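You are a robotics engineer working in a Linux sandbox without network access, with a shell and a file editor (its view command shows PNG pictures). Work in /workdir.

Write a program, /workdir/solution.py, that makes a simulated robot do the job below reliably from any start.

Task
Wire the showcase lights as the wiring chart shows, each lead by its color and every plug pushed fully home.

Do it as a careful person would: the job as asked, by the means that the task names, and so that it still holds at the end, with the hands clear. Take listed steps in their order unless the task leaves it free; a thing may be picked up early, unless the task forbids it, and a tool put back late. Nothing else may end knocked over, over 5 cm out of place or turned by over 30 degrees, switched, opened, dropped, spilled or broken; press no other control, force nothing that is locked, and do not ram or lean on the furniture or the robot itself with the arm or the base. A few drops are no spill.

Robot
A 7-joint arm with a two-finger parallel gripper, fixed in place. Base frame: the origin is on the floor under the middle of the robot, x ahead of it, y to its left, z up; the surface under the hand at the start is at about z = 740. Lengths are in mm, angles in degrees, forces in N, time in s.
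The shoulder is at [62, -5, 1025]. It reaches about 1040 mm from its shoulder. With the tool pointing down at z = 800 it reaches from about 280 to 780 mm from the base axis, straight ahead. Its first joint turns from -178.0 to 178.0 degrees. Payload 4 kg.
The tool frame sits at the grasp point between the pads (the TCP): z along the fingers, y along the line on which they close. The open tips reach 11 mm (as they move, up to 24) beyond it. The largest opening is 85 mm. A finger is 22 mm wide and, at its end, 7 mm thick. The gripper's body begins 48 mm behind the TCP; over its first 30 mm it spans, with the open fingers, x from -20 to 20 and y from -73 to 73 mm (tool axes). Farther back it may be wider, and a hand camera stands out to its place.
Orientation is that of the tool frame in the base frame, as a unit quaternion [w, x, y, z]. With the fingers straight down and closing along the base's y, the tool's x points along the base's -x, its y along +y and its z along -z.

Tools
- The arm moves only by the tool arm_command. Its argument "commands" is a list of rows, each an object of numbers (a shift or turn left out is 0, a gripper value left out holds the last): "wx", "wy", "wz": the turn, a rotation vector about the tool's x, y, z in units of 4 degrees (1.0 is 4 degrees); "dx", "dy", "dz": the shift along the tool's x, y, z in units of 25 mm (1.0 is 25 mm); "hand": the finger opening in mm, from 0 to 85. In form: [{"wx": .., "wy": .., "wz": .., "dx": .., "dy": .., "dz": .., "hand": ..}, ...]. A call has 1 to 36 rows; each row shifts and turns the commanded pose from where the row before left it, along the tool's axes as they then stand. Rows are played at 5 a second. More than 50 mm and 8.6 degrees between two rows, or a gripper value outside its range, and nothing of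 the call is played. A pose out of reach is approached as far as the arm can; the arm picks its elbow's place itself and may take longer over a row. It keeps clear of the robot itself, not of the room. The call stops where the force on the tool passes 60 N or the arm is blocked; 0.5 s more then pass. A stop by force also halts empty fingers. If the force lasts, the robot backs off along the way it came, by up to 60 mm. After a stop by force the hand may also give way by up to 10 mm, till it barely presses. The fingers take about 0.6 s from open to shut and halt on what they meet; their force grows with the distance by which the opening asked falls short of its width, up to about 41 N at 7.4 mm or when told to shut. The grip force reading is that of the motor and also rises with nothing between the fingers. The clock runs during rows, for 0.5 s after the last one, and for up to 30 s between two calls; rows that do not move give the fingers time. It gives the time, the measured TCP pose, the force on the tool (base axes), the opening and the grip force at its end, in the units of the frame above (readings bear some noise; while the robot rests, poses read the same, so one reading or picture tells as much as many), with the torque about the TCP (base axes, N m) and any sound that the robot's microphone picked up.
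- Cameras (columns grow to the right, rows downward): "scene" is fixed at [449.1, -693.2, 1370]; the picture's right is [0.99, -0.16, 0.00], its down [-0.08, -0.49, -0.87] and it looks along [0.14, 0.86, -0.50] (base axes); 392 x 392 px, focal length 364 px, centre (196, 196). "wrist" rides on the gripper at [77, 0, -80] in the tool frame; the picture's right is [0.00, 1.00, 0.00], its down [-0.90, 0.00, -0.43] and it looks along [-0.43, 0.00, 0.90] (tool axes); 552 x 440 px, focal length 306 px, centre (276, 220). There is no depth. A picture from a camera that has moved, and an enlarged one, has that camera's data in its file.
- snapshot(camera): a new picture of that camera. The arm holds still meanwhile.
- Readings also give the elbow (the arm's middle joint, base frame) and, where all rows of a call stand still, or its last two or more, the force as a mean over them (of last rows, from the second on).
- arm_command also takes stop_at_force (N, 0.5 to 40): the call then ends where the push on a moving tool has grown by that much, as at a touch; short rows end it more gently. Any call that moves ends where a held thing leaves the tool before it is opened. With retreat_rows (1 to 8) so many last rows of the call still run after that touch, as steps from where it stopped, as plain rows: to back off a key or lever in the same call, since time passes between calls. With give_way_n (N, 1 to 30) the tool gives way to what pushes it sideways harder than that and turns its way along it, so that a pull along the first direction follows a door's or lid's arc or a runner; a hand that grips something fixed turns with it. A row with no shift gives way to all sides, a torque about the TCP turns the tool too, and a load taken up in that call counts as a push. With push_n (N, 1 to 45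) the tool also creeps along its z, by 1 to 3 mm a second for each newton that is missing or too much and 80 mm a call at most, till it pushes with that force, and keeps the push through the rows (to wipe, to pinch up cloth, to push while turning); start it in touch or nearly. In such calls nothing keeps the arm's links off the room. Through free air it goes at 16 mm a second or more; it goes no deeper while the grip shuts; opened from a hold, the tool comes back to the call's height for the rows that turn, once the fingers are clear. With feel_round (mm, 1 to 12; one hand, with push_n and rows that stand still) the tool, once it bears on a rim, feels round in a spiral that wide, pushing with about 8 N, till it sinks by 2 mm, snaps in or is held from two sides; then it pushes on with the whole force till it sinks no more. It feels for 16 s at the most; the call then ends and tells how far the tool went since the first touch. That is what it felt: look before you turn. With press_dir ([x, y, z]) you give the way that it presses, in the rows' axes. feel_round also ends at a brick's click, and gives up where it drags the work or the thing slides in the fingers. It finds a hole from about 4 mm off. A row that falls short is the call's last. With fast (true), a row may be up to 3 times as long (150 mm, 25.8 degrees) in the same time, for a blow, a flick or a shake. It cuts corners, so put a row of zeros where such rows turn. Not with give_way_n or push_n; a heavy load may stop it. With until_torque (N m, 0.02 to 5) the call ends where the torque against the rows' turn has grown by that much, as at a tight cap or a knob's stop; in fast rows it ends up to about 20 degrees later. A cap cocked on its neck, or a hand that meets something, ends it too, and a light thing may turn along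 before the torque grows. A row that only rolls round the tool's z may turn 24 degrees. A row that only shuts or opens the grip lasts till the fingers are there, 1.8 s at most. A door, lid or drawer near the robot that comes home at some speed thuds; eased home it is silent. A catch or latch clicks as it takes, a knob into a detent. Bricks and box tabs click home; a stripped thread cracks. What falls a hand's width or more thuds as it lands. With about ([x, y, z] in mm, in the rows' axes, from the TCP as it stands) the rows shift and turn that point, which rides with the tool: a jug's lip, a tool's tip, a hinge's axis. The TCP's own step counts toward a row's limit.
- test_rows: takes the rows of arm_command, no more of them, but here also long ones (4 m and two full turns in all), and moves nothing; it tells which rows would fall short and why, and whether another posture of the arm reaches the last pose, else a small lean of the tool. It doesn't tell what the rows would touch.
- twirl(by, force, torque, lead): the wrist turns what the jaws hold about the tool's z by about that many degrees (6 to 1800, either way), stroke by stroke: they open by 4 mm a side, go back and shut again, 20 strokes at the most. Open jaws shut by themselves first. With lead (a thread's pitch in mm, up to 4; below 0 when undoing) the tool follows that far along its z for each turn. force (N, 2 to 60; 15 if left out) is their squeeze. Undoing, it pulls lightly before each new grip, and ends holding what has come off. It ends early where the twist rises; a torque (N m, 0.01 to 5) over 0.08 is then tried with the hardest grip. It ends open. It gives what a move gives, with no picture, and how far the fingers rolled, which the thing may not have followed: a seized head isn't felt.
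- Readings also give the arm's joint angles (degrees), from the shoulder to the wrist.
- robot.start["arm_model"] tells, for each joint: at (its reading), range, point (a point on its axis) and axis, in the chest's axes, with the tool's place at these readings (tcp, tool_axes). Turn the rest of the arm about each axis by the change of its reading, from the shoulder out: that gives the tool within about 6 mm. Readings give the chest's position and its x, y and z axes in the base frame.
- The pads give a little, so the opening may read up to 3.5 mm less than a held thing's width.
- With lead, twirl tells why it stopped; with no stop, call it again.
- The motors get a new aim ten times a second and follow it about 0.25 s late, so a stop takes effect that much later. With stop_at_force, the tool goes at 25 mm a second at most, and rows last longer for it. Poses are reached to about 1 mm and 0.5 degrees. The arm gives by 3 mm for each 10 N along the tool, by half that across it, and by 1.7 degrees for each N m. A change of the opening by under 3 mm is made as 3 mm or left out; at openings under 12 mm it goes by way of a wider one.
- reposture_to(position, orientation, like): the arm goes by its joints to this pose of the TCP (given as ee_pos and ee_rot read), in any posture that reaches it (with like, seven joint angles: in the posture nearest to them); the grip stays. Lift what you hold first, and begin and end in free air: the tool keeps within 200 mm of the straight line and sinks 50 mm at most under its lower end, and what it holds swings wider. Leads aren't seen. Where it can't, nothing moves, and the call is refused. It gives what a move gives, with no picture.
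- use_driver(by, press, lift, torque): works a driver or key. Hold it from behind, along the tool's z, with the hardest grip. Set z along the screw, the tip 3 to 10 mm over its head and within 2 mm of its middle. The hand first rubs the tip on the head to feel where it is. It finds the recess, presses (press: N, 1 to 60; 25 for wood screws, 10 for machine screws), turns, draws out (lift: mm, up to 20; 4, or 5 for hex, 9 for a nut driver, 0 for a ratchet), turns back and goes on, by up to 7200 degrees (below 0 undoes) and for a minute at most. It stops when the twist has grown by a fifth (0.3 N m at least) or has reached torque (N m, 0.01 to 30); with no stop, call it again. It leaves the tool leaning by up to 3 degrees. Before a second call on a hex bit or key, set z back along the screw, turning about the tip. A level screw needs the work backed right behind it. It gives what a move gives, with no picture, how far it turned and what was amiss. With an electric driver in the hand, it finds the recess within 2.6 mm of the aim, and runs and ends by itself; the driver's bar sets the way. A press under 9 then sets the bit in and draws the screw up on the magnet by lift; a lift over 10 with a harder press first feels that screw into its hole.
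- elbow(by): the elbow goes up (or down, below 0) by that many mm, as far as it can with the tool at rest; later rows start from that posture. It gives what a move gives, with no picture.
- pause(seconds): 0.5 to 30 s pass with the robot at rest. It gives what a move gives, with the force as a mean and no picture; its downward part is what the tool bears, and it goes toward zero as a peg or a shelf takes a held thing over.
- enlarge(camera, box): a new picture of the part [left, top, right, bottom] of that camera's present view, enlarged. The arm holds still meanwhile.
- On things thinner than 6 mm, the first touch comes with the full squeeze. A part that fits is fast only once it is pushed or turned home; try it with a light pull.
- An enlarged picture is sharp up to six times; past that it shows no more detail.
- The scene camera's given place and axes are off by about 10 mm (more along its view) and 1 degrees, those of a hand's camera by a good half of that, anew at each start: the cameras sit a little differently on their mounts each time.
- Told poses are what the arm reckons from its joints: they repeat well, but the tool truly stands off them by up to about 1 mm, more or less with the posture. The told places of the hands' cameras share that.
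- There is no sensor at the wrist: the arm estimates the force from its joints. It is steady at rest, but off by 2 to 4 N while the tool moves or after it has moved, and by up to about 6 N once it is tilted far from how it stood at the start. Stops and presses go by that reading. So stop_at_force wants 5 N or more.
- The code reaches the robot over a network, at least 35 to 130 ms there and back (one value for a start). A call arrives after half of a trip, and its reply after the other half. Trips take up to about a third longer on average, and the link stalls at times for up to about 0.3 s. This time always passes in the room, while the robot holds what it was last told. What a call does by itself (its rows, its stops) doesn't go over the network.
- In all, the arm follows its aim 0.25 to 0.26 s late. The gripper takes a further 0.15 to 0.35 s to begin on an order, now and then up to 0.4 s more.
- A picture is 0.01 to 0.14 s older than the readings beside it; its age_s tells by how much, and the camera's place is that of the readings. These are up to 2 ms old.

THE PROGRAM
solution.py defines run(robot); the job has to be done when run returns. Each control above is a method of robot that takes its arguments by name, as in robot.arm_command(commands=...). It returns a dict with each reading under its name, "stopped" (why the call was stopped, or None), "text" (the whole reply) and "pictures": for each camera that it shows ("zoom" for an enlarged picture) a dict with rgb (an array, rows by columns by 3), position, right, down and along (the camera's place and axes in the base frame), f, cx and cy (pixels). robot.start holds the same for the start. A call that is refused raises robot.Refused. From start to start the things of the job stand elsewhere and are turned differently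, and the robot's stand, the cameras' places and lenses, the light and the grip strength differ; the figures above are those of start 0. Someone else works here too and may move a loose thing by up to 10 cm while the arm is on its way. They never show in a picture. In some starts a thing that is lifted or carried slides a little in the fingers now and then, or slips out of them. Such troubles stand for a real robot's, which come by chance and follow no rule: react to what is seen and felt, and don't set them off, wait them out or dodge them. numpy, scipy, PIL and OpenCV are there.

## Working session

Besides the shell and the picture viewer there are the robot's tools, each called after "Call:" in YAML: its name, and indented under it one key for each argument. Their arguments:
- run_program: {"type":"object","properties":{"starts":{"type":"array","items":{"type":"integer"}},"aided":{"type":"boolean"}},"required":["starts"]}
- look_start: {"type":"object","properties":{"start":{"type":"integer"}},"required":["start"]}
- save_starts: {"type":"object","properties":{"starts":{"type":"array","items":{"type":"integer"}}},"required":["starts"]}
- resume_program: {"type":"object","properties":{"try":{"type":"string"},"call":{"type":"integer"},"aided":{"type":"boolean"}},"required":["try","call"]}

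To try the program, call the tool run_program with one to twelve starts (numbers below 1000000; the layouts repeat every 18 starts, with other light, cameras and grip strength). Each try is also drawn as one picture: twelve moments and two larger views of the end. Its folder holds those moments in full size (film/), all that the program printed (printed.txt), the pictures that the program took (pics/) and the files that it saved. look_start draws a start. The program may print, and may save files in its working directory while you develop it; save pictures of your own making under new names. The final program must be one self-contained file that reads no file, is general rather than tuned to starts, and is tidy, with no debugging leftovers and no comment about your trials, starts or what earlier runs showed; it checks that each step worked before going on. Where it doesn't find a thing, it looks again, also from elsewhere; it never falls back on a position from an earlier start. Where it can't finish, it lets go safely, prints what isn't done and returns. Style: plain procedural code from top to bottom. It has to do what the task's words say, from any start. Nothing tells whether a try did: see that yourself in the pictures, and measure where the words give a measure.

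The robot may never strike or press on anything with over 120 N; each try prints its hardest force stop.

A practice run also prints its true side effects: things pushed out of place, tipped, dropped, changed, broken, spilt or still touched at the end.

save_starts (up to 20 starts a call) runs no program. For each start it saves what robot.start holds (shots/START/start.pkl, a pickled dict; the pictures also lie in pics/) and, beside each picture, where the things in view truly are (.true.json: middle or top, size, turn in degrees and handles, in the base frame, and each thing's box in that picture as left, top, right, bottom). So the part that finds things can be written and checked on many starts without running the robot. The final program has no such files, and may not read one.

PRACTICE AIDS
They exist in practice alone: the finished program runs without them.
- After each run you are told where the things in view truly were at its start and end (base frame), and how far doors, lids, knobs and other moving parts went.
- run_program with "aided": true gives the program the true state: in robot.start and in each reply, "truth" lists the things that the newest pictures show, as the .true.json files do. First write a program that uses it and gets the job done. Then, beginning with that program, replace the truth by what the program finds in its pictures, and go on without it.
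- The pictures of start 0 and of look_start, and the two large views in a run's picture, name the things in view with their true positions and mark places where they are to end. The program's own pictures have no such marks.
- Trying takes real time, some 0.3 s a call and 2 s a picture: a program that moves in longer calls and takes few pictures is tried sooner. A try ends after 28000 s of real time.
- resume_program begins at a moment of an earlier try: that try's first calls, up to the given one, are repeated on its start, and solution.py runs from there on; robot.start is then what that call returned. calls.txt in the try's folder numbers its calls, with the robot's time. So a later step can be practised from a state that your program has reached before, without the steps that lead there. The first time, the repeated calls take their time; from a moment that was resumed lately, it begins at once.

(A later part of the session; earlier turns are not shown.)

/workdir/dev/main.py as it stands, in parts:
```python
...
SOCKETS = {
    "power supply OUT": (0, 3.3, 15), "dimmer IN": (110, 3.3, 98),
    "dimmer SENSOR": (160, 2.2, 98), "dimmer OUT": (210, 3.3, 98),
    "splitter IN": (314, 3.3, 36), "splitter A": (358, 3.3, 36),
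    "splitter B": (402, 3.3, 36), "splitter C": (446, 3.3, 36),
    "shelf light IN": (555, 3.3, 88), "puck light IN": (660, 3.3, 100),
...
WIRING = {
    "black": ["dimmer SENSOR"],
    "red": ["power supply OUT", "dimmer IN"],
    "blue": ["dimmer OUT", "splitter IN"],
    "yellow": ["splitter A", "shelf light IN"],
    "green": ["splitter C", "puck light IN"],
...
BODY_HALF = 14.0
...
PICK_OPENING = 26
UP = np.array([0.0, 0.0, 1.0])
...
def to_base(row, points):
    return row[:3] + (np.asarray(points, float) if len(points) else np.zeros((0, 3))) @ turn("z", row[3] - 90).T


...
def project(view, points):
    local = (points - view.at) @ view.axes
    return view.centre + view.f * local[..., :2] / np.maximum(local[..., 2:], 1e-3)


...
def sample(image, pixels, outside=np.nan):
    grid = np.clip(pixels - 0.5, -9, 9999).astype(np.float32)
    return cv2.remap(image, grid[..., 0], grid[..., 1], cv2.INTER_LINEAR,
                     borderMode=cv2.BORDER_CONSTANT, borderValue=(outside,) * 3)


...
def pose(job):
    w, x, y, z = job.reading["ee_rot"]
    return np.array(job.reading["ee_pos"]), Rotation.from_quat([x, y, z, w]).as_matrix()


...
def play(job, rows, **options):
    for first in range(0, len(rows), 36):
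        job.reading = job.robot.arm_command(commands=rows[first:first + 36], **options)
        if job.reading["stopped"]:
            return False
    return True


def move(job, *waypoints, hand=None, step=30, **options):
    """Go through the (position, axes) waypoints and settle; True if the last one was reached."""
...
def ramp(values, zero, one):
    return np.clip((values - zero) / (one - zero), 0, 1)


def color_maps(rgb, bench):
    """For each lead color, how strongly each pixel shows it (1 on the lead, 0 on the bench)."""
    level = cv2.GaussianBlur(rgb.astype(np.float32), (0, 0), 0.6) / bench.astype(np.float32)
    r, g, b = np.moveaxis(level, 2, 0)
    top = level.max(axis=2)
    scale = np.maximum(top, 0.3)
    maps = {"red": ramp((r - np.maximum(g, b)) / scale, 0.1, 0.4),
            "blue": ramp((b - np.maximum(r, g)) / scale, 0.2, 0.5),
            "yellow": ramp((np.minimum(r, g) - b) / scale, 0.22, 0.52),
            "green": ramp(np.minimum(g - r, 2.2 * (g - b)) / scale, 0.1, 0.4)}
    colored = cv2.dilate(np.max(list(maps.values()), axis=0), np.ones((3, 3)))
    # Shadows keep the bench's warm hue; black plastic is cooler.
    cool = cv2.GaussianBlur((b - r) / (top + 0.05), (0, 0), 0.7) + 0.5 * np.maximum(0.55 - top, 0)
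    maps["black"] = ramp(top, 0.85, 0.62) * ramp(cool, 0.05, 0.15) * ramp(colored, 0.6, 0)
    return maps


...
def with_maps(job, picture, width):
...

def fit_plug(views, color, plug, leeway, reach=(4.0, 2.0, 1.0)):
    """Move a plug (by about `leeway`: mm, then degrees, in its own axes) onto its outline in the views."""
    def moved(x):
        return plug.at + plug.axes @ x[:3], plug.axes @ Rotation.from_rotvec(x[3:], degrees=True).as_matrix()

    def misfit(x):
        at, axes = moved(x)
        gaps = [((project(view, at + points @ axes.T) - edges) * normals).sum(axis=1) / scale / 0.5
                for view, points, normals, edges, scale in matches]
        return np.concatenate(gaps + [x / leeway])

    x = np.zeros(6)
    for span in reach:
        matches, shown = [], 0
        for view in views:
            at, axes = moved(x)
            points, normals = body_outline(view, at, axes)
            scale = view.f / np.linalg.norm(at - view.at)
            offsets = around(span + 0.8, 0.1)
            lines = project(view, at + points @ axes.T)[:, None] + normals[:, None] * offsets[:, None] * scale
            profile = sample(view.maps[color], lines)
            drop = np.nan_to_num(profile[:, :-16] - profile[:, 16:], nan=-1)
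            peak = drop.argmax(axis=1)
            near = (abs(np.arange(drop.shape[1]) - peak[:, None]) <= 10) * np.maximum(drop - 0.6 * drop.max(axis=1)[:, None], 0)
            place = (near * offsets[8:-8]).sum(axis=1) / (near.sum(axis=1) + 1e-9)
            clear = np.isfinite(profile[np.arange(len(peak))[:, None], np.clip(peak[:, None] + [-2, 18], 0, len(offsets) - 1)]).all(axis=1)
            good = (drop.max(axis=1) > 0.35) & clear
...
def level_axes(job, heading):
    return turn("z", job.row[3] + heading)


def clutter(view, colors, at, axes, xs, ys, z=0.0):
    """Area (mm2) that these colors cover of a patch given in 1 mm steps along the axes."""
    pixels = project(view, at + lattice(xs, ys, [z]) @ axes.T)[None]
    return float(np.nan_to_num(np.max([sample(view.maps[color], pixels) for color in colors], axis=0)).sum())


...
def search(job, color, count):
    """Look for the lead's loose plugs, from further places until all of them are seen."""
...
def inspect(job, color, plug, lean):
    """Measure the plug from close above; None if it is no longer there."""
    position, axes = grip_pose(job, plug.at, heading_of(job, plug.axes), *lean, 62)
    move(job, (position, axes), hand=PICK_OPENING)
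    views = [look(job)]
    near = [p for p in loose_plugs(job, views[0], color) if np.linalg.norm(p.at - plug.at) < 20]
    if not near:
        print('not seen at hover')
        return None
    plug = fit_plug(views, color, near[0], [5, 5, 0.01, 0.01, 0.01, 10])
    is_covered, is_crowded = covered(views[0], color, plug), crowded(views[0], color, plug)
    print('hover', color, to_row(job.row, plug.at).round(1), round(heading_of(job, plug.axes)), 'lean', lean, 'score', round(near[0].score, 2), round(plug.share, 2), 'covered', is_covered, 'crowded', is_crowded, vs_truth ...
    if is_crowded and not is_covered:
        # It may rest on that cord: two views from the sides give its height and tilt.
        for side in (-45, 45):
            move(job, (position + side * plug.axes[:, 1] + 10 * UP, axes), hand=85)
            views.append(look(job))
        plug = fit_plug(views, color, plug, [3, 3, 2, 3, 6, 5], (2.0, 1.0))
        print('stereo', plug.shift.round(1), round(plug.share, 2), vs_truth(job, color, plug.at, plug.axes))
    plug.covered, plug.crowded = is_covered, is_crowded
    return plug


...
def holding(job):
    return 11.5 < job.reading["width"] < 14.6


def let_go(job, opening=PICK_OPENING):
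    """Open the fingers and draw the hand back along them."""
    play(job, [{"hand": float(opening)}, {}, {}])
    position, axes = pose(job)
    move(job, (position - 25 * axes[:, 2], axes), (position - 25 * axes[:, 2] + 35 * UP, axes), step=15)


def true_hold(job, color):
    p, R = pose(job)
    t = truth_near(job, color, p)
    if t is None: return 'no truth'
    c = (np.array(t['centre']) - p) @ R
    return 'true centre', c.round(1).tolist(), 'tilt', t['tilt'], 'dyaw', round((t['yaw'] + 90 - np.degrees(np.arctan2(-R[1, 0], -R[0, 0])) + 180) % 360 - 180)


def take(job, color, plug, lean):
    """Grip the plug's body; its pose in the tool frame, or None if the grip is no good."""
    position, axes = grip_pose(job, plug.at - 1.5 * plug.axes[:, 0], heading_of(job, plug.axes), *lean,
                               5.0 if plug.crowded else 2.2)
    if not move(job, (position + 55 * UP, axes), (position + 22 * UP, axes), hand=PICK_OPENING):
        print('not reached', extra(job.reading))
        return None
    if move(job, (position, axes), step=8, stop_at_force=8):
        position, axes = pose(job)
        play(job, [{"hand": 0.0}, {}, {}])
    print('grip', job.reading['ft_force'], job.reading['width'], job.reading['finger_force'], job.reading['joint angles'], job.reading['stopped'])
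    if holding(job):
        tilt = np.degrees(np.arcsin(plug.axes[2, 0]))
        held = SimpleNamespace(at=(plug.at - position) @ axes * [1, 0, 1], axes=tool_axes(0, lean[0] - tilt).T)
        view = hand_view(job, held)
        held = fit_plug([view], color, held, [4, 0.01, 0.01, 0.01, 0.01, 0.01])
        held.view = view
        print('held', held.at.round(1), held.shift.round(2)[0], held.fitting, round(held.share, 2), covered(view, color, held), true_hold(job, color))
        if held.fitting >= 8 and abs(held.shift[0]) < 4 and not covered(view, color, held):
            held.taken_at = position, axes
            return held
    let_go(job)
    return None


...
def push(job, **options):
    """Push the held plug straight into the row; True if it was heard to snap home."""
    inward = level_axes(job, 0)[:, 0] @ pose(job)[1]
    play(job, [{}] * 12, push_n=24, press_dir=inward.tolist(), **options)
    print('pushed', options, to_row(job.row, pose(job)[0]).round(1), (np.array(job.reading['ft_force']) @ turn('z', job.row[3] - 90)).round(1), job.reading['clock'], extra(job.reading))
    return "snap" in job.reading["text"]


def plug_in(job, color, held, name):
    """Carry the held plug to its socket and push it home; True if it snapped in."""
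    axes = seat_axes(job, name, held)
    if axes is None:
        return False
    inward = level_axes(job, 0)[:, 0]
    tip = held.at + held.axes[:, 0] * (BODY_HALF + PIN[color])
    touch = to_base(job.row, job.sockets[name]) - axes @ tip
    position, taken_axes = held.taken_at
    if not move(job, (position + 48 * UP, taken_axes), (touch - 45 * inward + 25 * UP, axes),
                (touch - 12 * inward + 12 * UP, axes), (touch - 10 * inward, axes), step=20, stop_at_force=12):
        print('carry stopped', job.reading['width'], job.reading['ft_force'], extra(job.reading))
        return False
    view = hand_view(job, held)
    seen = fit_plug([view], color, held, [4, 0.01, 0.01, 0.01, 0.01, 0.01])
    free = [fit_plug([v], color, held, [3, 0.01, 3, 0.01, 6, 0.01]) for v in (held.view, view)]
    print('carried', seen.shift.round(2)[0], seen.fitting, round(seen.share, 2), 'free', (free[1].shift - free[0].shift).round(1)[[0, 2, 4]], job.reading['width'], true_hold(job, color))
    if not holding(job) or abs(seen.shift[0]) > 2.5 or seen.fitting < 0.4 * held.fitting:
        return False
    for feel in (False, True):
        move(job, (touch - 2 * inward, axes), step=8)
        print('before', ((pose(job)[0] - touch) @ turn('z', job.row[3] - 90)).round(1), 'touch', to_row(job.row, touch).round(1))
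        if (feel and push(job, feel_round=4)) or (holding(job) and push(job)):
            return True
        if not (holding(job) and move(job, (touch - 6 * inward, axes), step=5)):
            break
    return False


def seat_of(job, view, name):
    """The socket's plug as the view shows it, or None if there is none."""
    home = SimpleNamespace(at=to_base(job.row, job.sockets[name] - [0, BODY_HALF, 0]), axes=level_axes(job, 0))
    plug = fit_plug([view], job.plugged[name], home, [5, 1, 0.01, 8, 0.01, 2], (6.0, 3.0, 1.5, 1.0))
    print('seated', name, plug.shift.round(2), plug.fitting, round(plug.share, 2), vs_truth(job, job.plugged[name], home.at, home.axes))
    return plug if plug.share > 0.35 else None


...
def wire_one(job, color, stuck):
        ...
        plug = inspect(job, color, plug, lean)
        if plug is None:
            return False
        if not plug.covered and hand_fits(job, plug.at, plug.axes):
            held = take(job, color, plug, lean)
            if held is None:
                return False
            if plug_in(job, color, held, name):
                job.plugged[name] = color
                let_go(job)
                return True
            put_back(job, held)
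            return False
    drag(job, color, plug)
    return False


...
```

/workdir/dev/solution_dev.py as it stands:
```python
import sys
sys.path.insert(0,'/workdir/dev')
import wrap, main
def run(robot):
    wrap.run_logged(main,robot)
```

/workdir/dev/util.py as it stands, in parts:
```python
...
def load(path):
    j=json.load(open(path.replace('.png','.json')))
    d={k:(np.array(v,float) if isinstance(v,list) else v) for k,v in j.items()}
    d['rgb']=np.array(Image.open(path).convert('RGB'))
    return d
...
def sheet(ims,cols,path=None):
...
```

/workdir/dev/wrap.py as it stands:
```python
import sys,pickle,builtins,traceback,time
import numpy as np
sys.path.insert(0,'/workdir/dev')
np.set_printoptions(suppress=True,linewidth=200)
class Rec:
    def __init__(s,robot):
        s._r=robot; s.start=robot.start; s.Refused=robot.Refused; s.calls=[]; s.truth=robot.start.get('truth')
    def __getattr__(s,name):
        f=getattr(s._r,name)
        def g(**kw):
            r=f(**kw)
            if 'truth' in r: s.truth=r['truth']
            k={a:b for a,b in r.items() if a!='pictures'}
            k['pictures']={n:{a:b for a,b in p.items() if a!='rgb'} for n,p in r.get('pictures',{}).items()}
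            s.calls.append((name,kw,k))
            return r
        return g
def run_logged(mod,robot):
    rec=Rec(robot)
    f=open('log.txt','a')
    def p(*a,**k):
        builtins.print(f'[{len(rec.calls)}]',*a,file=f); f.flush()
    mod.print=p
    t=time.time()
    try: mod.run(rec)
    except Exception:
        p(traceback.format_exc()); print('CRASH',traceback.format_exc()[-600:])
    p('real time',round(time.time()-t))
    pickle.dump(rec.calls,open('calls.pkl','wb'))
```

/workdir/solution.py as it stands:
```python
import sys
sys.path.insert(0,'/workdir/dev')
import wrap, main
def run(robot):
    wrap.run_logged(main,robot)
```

```bash
cd /workdir; cp dev/solution_dev.py solution.py; cat > dev/ed.py <<'E'
def rep(path, old, new, n=1):
    s=open(path).read()
    assert s.count(old)>=1, ('missing', old[:60])
    assert n!=1 or s.count(old)==1, ('multiple', old[:60])
    open(path,'w').write(s.replace(old,new))
def cut(path, start, end, new):
    s=open(path).read(); a=s.index(start); b=s.index(end,a)
    open(path,'w').write(s[:a]+new+s[b:])
def build():
    open('/workdir/dev/main.py','w').write(''.join(open(f'/workdir/dev/p{k}.py').read() for k in (1,2,3)))
P1,P2,P3=[f'/workdir/dev/p{k}.py' for k in (1,2,3)]
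E
python - <<'E'
import sys; sys.path.insert(0,'/workdir/dev')
from ed import *
rep(P2,'''ramp((r - np.maximum(g, b)) / scale, 0.1, 0.4)''','''ramp((r - g - np.maximum(g - b, 0)) / scale, 0.1, 0.45)''')
rep(P2,'''ramp((np.minimum(r, g) - b) / scale, 0.22, 0.52)''','''ramp((np.minimum(r, g) - b) / scale, 0.28, 0.52)''')
rep(P2,'''0.2, 0.5),''','''0.18, 0.45),''')
rep(P2,'''def fit_plug(views, color, plug, leeway, reach=(4.0, 2.0, 1.0)):''','''def fit_plug(views, color, plug, leeway, reach=(4.0, 2.0, 1.0), front=BODY_HALF + 1):''')
rep(P2,'''            scale = view.f / np.linalg.norm(at - view.at)
''','''            points, normals = points[points[:, 0] < front], normals[points[:, 0] < front]
            scale = view.f / np.linalg.norm(at - view.at)
''')
rep(P3,'''    return float(np.nan_to_num(np.max([sample(view.maps[color], pixels) for color in colors], axis=0)).sum())''','''    return int(np.any([sample(view.maps[color], pixels) > 0.5 for color in colors], axis=0).sum())''')
cut(P3,"    if is_crowded and not is_covered:","    plug.covered, plug.crowded","")
rep(P3,'''        tilt = np.degrees(np.arcsin(plug.axes[2, 0]))
''','')
rep(P3,'lean[0] - tilt','lean[0]')
rep(P3,'''    return "snap" in job.reading["text"]
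''','''    snapped = "snap" in job.reading["text"]
    play(job, [{}] * 6, push_n=1, press_dir=inward.tolist())
    return snapped
''')
rep(P3,'''        if not (holding(job) and move(job, (touch - 6 * inward, axes), step=5)):
            break
''','''        position, tilted_axes = pose(job)
        move(job, (position - inward * ((position - touch) @ inward + 8), tilted_axes), step=5)
        if not holding(job):
            break
''')
rep(P3,'''                job.plugged[name] = color
                let_go(job)''','''                job.plugged[name] = color
                let_go(job, back=4)''')
cut(P3,'def let_go','def true_hold','''def let_go(job, opening=PICK_OPENING, back=0):
    """Open the fingers and draw the hand off along them, `back` mm away from the row."""
    play(job, [{"hand": float(opening)}, {}, {}])
    position, axes = pose(job)
    clear = position - 25 * axes[:, 2] - back * level_axes(job, 0)[:, 0]
    move(job, (clear, axes), (clear + 35 * UP, axes), step=15)


''')
rep(P3,"[5, 1, 0.01, 8, 0.01, 2], (6.0, 3.0, 1.5, 1.0))","[5, 1, 0.01, 8, 0.01, 2], (6.0, 3.0, 1.5, 1.0), front=10)")
rep(P3,"'lean', lean,","'lean', int(lean[0]), int(lean[1]),")
build()
E
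cat > dev/t15.py <<'E'
import sys,pickle,glob; sys.path.insert(0,'dev')
from main import *
import main
from util import load,sheet
np.set_printoptions(suppress=True,precision=1,linewidth=160)
main.print=lambda *a:None
ims=[]
for d in ('009_start0','009_start7'):
    d='runs/'+d+'/'
    job=SimpleNamespace(**pickle.load(open(d+'job.pkl','rb'))); job.robot=SimpleNamespace(truth=None)
    job.plugged={n:c for c,ns in WIRING.items() for n in ns if c!='yellow'}
    names=sorted(job.plugged,key=lambda n:SOCKETS[n][0])
    fs=sorted(glob.glob(d+'pics/*wrist.png'))[-8:-1]
    for f,name in zip(fs,names):
        v=with_maps(job,load(f),85); out=[]
        s0=job.sockets[name].copy()
        for dv in (0,3,6,9):
            job.sockets[name]=s0+[0,dv,0]
            q=seat_of(job,v,name); out.append(None if q is None else (round(float(q.shift[0]),1),round(q.share,2)))
        job.sockets[name]=s0
        print(name,out)
        c=project(v,to_base(job.row,s0+[0,-14,0])).astype(int)
        for im in (v.rgb,np.dstack([(np.nan_to_num(v.maps[job.plugged[name]],nan=.3)*255).astype(np.uint8)]*3)):
            ims.append(cv2.resize(im[c[1]-50:c[1]+50,c[0]-35:c[0]+35],None,fx=2,fy=2))
sheet(ims,14,'view/a.png')
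E
python dev/t15.py
```

```text
power supply OUT [(1.1, np.float64(0.68)), (-1.9, np.float64(0.68)), (-4.9, np.float64(0.68)), (-7.9, np.float64(0.68))]
dimmer IN [(0.7, np.float64(0.84)), (-2.3, np.float64(0.84)), (-5.3, np.float64(0.84)), (-8.3, np.float64(0.85))]
dimmer SENSOR [(1.5, np.float64(0.77)), (-1.5, np.float64(0.75)), (-4.1, np.float64(0.76)), (-7.0, np.float64(0.8))]
dimmer OUT [(1.3, np.float64(0.86)), (-1.6, np.float64(0.86)), (-4.6, np.float64(0.86)), (-7.6, np.float64(0.86))]
splitter IN [(1.4, np.float64(0.82)), (-1.6, np.float64(0.82)), (-4.6, np.float64(0.82)), (-7.6, np.float64(0.82))]
splitter C [(1.5, np.float64(0.85)), (-1.5, np.float64(0.85)), (-4.5, np.float64(0.85)), (-7.5, np.float64(0.85))]
puck light IN [(2.1, np.float64(0.73)), (-0.9, np.float64(0.73)), (-3.9, np.float64(0.73)), (-6.9, np.float64(0.73))]
power supply OUT [(0.6, np.float64(0.52)), (-2.4, np.float64(0.52)), (-5.4, np.float64(0.52)), (-8.5, np.float64(0.52))]
dimmer IN [(0.4, np.float64(0.57)), (-2.5, np.float64(0.58)), (-5.5, np.float64(0.57)), (-8.5, np.float64(0.58))]
dimmer SENSOR [(1.0, np.float64(0.82)), (-2.0, np.float64(0.82)), (-4.9, np.float64(0.82)), (-7.7, np.float64(0.83))]
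dimmer OUT [(1.2, np.float64(0.87)), (-1.8, np.float64(0.87)), (-4.8, np.float64(0.87)), (-7.7, np.float64(0.87))]
splitter IN [(1.3, np.float64(0.66)), (-1.7, np.float64(0.66)), (-4.7, np.float64(0.66)), (-7.7, np.float64(0.66))]
splitter C [(0.6, np.float64(0.76)), (-2.3, np.float64(0.75)), (-5.3, np.float64(0.74)), (-8.4, np.float64(0.76))]
puck light IN [(1.4, np.float64(0.64)), (-1.4, np.float64(0.64)), (-4.3, np.float64(0.67)), (-6.9, np.float64(0.64))]
```

View /workdir/view/a.png

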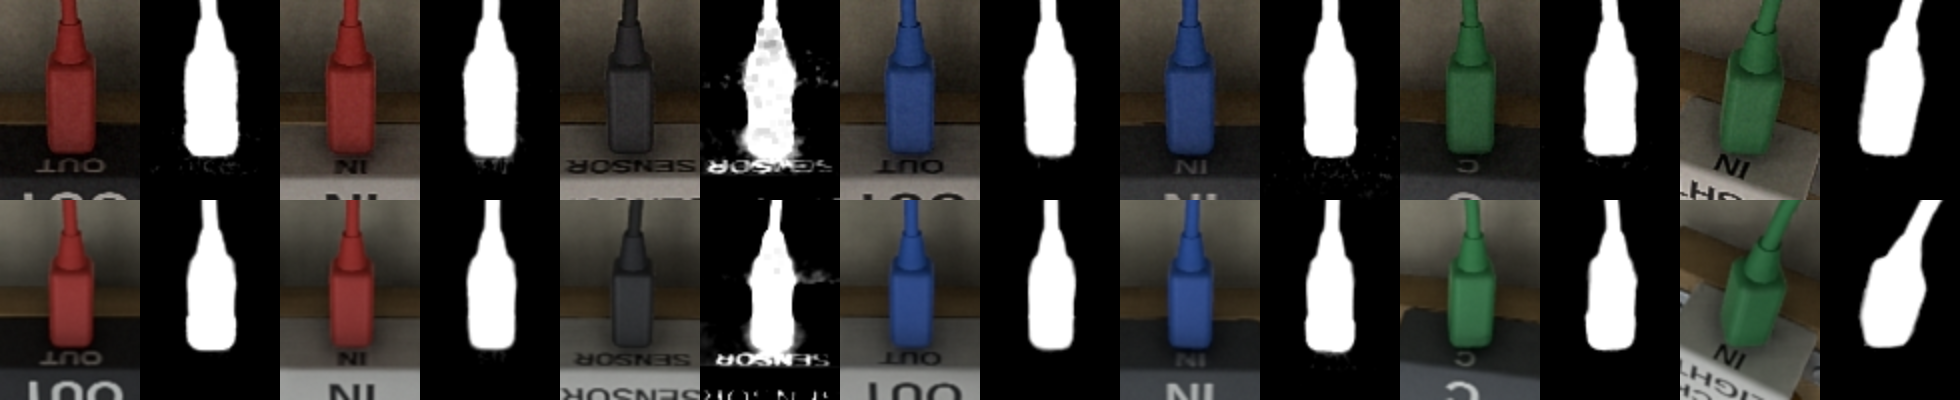

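```bash
cd /workdir; cat > dev/sm.py <<'E'
import sys,glob,re
for d in sorted(glob.glob(f'runs/{sys.argv[1]}*'),key=lambda d:int(d.split('start')[1].split('_')[0])):
    L=open(d+'/log.txt').read().split('\n'); print('#',d)
    for l in L:
        w=l.split()
        if len(w)<2: continue
        k=w[1]; show=True
        if k in('before','posture','straight','coarse','home','fit'): show=False
        elif k=='==': show='-v' in sys.argv
        elif k=='hover': show='covered True' in l or ('-v' in sys.argv)
        elif k=='grip': show=not re.search(r'\] 1[23]\.\d ',l) or not l.endswith('None')
        elif k=='held': show='True' in l or abs(float(re.search(r'\] (-?[\d.]+) \d+ ',l).group(1)))>1.5
        elif k=='carried': show=abs(float(w[2]))>0.7 or float(w[4])<.35 or bool(re.search(r"'tilt', (?!8[789]|9[0123])",l))
        elif k=='pushed': show='snap' not in l or 'feel' in l
        elif k=='seated':
            m=re.search(r'\[\s*(-?[\d.]+).*?\] (\d+) ([\d.]+)',l[5:]); show=float(m.group(1))<0 or float(m.group(3))<.45
        elif k in('at','cord','dragged'): show=k=='dragged' and not l.endswith('None') or (k=='at' and not l.endswith('None')) or (k=='cord' and not 1<float(w[3])<8)
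        if show: print(l[:int(200)])
E
```

```text
(no output)
```

Call:
run_program:
  starts: [1,2,3,4,5,6]
  aided: true

```text
start 1: the program ran to its end; ended at 347 s after 176 calls; force stops 0; side effects: none; picture: runs/011_start1/film.png
truly, at the start (base frame, mm): red lead middle [415.0, 179.0, 744.0]; red plug middle [491.0, 251.0, 746.0], turned -65.0 degrees; red plug middle [519.0, 193.0, 746.0], turned -65.0 degrees; blue lead middle [527.0, 68.0, 744.0]; blue plug middle [558.0, 168.0, 746.0], turned -35.0 degrees; blue plug middle [610.0, 132.0, 746.0], turned -35.0 degrees; yellow lead middle [519.0, -90.0, 743.0]; yellow plug middle [544.0, 11.0, 746.0], turned -32.0 degrees; yellow plug middle [598.0, -23.0, 746.0], turned -32.0 degrees; green lead middle [718.0, -179.0, 744.0]; green plug middle [720.0, -75.0, 746.0], turned -19.0 degrees; green plug middle [780.0, -96.0, 746.0], turned -19.0 degrees; sensor lead middle [276.0, 276.0, 743.0]; black plug middle [402.0, 281.0, 746.0], turned -45.0 degrees
truly, at the end (base frame, mm): red lead middle [389.0, 292.0, 758.0]; red plug middle [416.0, 401.0, 771.0], turned -45.0 degrees; red plug middle [493.0, 324.0, 771.0], turned -45.0 degrees; blue lead middle [533.0, 148.0, 757.0]; blue plug middle [564.0, 253.0, 771.0], turned -45.0 degrees; blue plug middle [638.0, 179.0, 771.0], turned -45.0 degrees; yellow lead middle [678.0, 18.0, 757.0]; yellow plug middle [669.0, 148.0, 771.0], turned -44.0 degrees; yellow plug middle [808.0, 9.0, 771.0], turned -45.0 degrees; green lead middle [749.0, -48.0, 760.0]; green plug middle [731.0, 86.0, 771.0], turned -45.0 degrees; green plug middle [882.0, -65.0, 771.0], turned -45.0 degrees; sensor lead middle [360.0, 283.0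, 749.0]; black plug middle [530.0, 290.0, 770.0], turned -45.0 degrees; wiring chart middle [697.0, 443.0, 873.0], turned -29.0 degrees

start 2: the program ran to its end; ended at 380 s after 188 calls; force stops 0; side effects: none; picture: runs/011_start2/film.png
truly, at the start (base frame, mm): red lead middle [472.0, 250.0, 744.0]; red plug middle [502.0, 352.0, 746.0], turned -33.0 degrees; red plug middle [553.0, 314.0, 746.0], turned -32.0 degrees; blue lead middle [535.0, 202.0, 745.0]; blue plug middle [635.0, 238.0, 746.0], turned -84.0 degrees; blue plug middle [630.0, 196.0, 746.0], turned -71.0 degrees; yellow lead middle [525.0, 14.0, 744.0]; yellow plug middle [581.0, 102.0, 746.0], turned -50.0 degrees; yellow plug middle [622.0, 53.0, 746.0], turned -50.0 degrees; green lead middle [604.0, -94.0, 743.0]; green plug middle [678.0, -21.0, 746.0], turned -63.0 degrees; green plug middle [707.0, -78.0, 746.0], turned -63.0 degrees; sensor lead middle [281.0, 351.0, 743.0]; black plug middle [414.0, 359.0, 746.0], turned -50.0 degrees
truly, at the end (base frame, mm): red lead middle [388.0, 363.0, 757.0]; red plug middle [416.0, 472.0, 771.0], turned -45.0 degrees; red plug middle [493.0, 394.0, 771.0], turned -45.0 degrees; blue lead middle [532.0, 219.0, 757.0]; blue plug middle [564.0, 324.0, 771.0], turned -45.0 degrees; blue plug middle [638.0, 250.0, 771.0], turned -45.0 degrees; yellow lead middle [678.0, 88.0, 756.0]; yellow plug middle [669.0, 219.0, 771.0], turned -45.0 degrees; yellow plug middle [808.0, 80.0, 771.0], turned -45.0 degrees; green lead middle [749.0, 22.0, 760.0]; green plug middle [731.0, 157.0, 771.0], turned -45.0 degrees; green plug middle [882.0, 5.0, 771.0], turned -45.0 degrees; sensor lead middle [359.0, 354.0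, 750.0]; black plug middle [530.0, 361.0, 771.0], turned -45.0 degrees

start 3: the program ran to its end; ended at 352 s after 176 calls; force stops 0; side effects: none; picture: runs/011_start3/film.png
truly, at the start (base frame, mm): red lead middle [290.0, 202.0, 744.0]; red plug middle [341.0, 293.0, 746.0], turned -48.0 degrees; red plug middle [385.0, 245.0, 746.0], turned -48.0 degrees; blue lead middle [410.0, 191.0, 744.0]; blue plug middle [438.0, 291.0, 746.0], turned -33.0 degrees; blue plug middle [491.0, 256.0, 746.0], turned -33.0 degrees; yellow lead middle [463.0, 99.0, 744.0]; yellow plug middle [559.0, 141.0, 746.0], turned -84.0 degrees; yellow plug middle [566.0, 78.0, 746.0], turned -84.0 degrees; green lead middle [514.0, -74.0, 743.0]; green plug middle [602.0, -19.0, 746.0], turned -76.0 degrees; green plug middle [618.0, -81.0, 746.0], turned -76.0 degrees; sensor lead middle [207.0, 349.0, 743.0]; black plug middle [336.0, 357.0, 746.0], turned -46.0 degrees; wiring chart middle [609.0, 536.0, 873.0], turned -39.0 degrees
truly, at the end (base frame, mm): red lead middle [318.0, 363.0, 758.0]; red plug middle [345.0, 472.0, 771.0], turned -45.0 degrees; red plug middle [423.0, 394.0, 771.0], turned -45.0 degrees; blue lead middle [461.0, 219.0, 757.0]; blue plug middle [493.0, 324.0, 771.0], turned -45.0 degrees; blue plug middle [567.0, 250.0, 771.0], turned -45.0 degrees; yellow lead middle [607.0, 89.0, 756.0]; yellow plug middle [598.0, 219.0, 771.0], turned -45.0 degrees; yellow plug middle [737.0, 80.0, 771.0], turned -45.0 degrees; green lead middle [678.0, 23.0, 760.0]; green plug middle [660.0, 157.0, 771.0], turned -45.0 degrees; green plug middle [812.0, 5.0, 771.0], turned -45.0 degrees; sensor lead middle [289.0, 353.0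, 750.0]; black plug middle [460.0, 361.0, 771.0], turned -45.0 degrees; wiring chart middle [609.0, 536.0, 873.0], turned -39.0 degrees

start 4: the program ran to its end; ended at 350 s after 178 calls; force stops 0; side effects: none; picture: runs/011_start4/film.png
truly, at the start (base frame, mm): red lead middle [427.0, 204.0, 744.0]; red plug middle [491.0, 286.0, 746.0], turned -56.0 degrees; red plug middle [527.0, 233.0, 746.0], turned -56.0 degrees; blue lead middle [454.0, 69.0, 744.0]; blue plug middle [517.0, 152.0, 746.0], turned -55.0 degrees; blue plug middle [553.0, 100.0, 747.0], turned -55.0 degrees; yellow lead middle [563.0, 87.0, 743.0]; yellow plug middle [613.0, 181.0, 746.0], turned -77.0 degrees; yellow plug middle [627.0, 119.0, 746.0], turned -77.0 degrees; green lead middle [733.0, -176.0, 744.0]; green plug middle [716.0, -74.0, 746.0], turned -8.0 degrees; green plug middle [779.0, -83.0, 746.0], turned -8.0 degrees; sensor lead middle [291.0, 290.0, 743.0]; black plug middle [424.0, 322.0, 746.0], turned -45.0 degrees
truly, at the end (base frame, mm): red lead middle [389.0, 292.0, 758.0]; red plug middle [416.0, 401.0, 771.0], turned -45.0 degrees; red plug middle [493.0, 324.0, 771.0], turned -45.0 degrees; blue lead middle [533.0, 147.0, 757.0]; blue plug middle [564.0, 253.0, 770.0], turned -45.0 degrees; blue plug middle [638.0, 179.0, 771.0], turned -45.0 degrees; yellow lead middle [695.0, 16.0, 757.0]; yellow plug middle [669.0, 148.0, 771.0], turned -45.0 degrees; yellow plug middle [808.0, 9.0, 771.0], turned -45.0 degrees; green lead middle [749.0, -48.0, 759.0]; green plug middle [731.0, 86.0, 771.0], turned -45.0 degrees; green plug middle [882.0, -65.0, 771.0], turned -45.0 degrees; sensor lead middle [359.0, 283.0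, 750.0]; black plug middle [530.0, 290.0, 771.0], turned -45.0 degrees

start 5: the program ran to its end; ended at 329 s after 176 calls; force stops 0; side effects: none; picture: runs/011_start5/film.png
truly, at the start (base frame, mm): red lead middle [341.0, -113.0, 744.0]; red plug middle [445.0, -127.0, 746.0], turned -115.0 degrees; red plug middle [418.0, -185.0, 746.0], turned -115.0 degrees; blue lead middle [307.0, -284.0, 745.0]; blue plug middle [405.0, -247.0, 746.0], turned -87.0 degrees; blue plug middle [408.0, -312.0, 746.0], turned -87.0 degrees; yellow lead middle [338.0, -347.0, 744.0]; yellow plug middle [439.0, -369.0, 746.0], turned -120.0 degrees; yellow plug middle [408.0, -425.0, 746.0], turned -120.0 degrees; green lead middle [322.0, -552.0, 744.0]; green plug middle [401.0, -484.0, 746.0], turned -67.0 degrees; green plug middle [426.0, -544.0, 746.0], turned -67.0 degrees; sensor lead middle [346.0, 56.0, 743.0]; black plug middle [447.0, -3.0, 746.0], turned -82.0 degrees
truly, at the end (base frame, mm): red lead middle [431.0, -19.0, 757.0]; red plug middle [528.0, 40.0, 771.0], turned -90.0 degrees; red plug middle [528.0, -70.0, 771.0], turned -90.0 degrees; blue lead middle [431.0, -222.0, 757.0]; blue plug middle [528.0, -170.0, 771.0], turned -90.0 degrees; blue plug middle [528.0, -274.0, 771.0], turned -90.0 degrees; yellow lead middle [442.0, -417.0, 756.0]; yellow plug middle [528.0, -318.0, 771.0], turned -90.0 degrees; yellow plug middle [528.0, -515.0, 771.0], turned -90.0 degrees; green lead middle [446.0, -514.0, 759.0]; green plug middle [528.0, -406.0, 771.0], turned -90.0 degrees; green plug middle [528.0, -620.0, 770.0], turned -90.0 degrees; sensor lead middle [404.0, -5.0, 749.0]; black plug middle [530.0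, -120.0, 771.0], turned -90.0 degrees; wiring chart middle [759.0, -206.0, 873.0], turned -110.0 degrees

start 6: the program ran to its end; ended at 384 s after 188 calls; force stops 0; side effects: none; picture: runs/011_start6/film.png
truly, at the start (base frame, mm): red lead middle [487.0, 236.0, 743.0]; red plug middle [511.0, 315.0, 746.0], turned -11.0 degrees; red plug middle [574.0, 303.0, 746.0], turned -11.0 degrees; blue lead middle [480.0, 88.0, 744.0]; blue plug middle [487.0, 192.0, 746.0], turned -22.0 degrees; blue plug middle [546.0, 168.0, 746.0], turned -22.0 degrees; yellow lead middle [603.0, 107.0, 744.0]; yellow plug middle [603.0, 211.0, 746.0], turned -17.0 degrees; yellow plug middle [664.0, 192.0, 746.0], turned -17.0 degrees; green lead middle [625.0, -106.0, 744.0]; green plug middle [650.0, -6.0, 746.0], turned -32.0 degrees; green plug middle [704.0, -40.0, 746.0], turned -32.0 degrees; sensor lead middle [283.0, 353.0, 743.0]; black plug middle [415.0, 367.0, 746.0], turned -48.0 degrees
truly, at the end (base frame, mm): red lead middle [373.0, 391.0, 758.0]; red plug middle [416.0, 472.0, 771.0], turned -45.0 degrees; red plug middle [493.0, 394.0, 771.0], turned -45.0 degrees; blue lead middle [532.0, 219.0, 757.0]; blue plug middle [564.0, 324.0, 771.0], turned -45.0 degrees; blue plug middle [638.0, 250.0, 771.0], turned -45.0 degrees; yellow lead middle [678.0, 88.0, 756.0]; yellow plug middle [669.0, 219.0, 771.0], turned -45.0 degrees; yellow plug middle [808.0, 80.0, 771.0], turned -45.0 degrees; green lead middle [749.0, 23.0, 761.0]; green plug middle [731.0, 157.0, 771.0], turned -45.0 degrees; green plug middle [882.0, 5.0, 771.0], turned -45.0 degrees; sensor lead middle [361.0, 352.0, 749.0]; black plug middle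 [530.0, 361.0, 771.0], turned -45.0 degrees; wiring chart middle [702.0, 519.0, 873.0], turned -39.0 degrees
```

```bash
cd /workdir; python dev/sm.py 011
```

```text
# runs/011_start1
[21] dev [0.3 0.2 0.2] dist 836.0
[61] carried -0.02 19 0.4 free [ 0.3 -0.8 -4.3] 12.9 ('true centre', [-2.9, -0.8, 23.0], 'tilt', 95, 'dyaw', 0)
[162] seated dimmer SENSOR [-0.01  0.02 -0.    1.25 -0.    0.79] 76 0.83 ('err', [1.0, 0.1, 2.2], 0, 'tilt', 91, 'z', 770.0)
[168] seated splitter A [ 0.68 -0.37  0.    0.59  0.   -0.11] 30 0.32 ('err', [1.4, 0.9, 1.3], -1, 'tilt', 90, 'z', 771.0)
[176] DONE 9 346.7
[176] real time 253
# runs/011_start2
[21] dev [0.2 0.1 0.1] dist 833.0
[72] drag 32 [301. -48. -29.] -40 [278. -75. -29.] 0.0
[180] seated splitter A [ 1.28 -0.09  0.   -0.09 -0.   -0.03] 38 0.41 ('err', [-0.3, -0.7, 2.1], 0, 'tilt', 90, 'z', 771.0)
[188] DONE 9 379.5
[188] real time 271
# runs/011_start3
[21] dev [0.1 0.1 0.1] dist 762.0
[168] seated splitter A [ 1.42  0.01  0.    0.97 -0.    0.13] 35 0.38 ('err', [0.5, -0.9, 0.2], 0, 'tilt', 90, 'z', 771.0)
[176] DONE 9 352.3
[176] real time 264
# runs/011_start4
[21] dev [0.1 0.2 0.1] dist 836.0
[170] seated splitter A [ 0.99  0.33  0.   -0.07 -0.   -0.27] 24 0.26 ('err', [1.1, -0.2, 0.9], 0, 'tilt', 90, 'z', 771.0)
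[178] DONE 9 350.1
[178] real time 263
# runs/011_start5
[21] dev [0.  0.2 0.3] dist 784.0
[104] held [-3.  -0.  19.7] 1.9 27 0.63 False ('true centre', [-2.0, -0.2, 19.5], 'tilt', 90, 'dyaw', 0)
[119] held [-3.6 -0.  19.9] 1.99 23 0.56 False ('true centre', [-2.5, 0.5, 19.7], 'tilt', 90, 'dyaw', -1)
[168] seated splitter A [ 1.34 -0.03  0.   -1.37 -0.   -0.16] 35 0.38 ('err', [-1.2, 0.7, 1.7], 0, 'tilt', 91, 'z', 771.0)
[176] DONE 9 329.4
[176] real time 259
# runs/011_start6
[21] dev [0.2 0.2 0.2] dist 833.0
[55] hover black [ 74.  -90.7 -25.8] -3 lean 0 0 score 0.8 0.41 covered True crowded True ('err', [1.3, 0.3, 0.1], 1, 'tilt', 90, 'z', 746.0)
[57] drag 29 [  72. -122.  -29.] -4 [  68. -177.  -29.] 0.0
[180] seated splitter A [ 1.59 -0.02  0.    0.02 -0.   -0.53] 34 0.37 ('err', [0.5, 0.5, 1.1], 0, 'tilt', 90, 'z', 771.0)
[188] DONE 9 384.0
[188] real time 275
```

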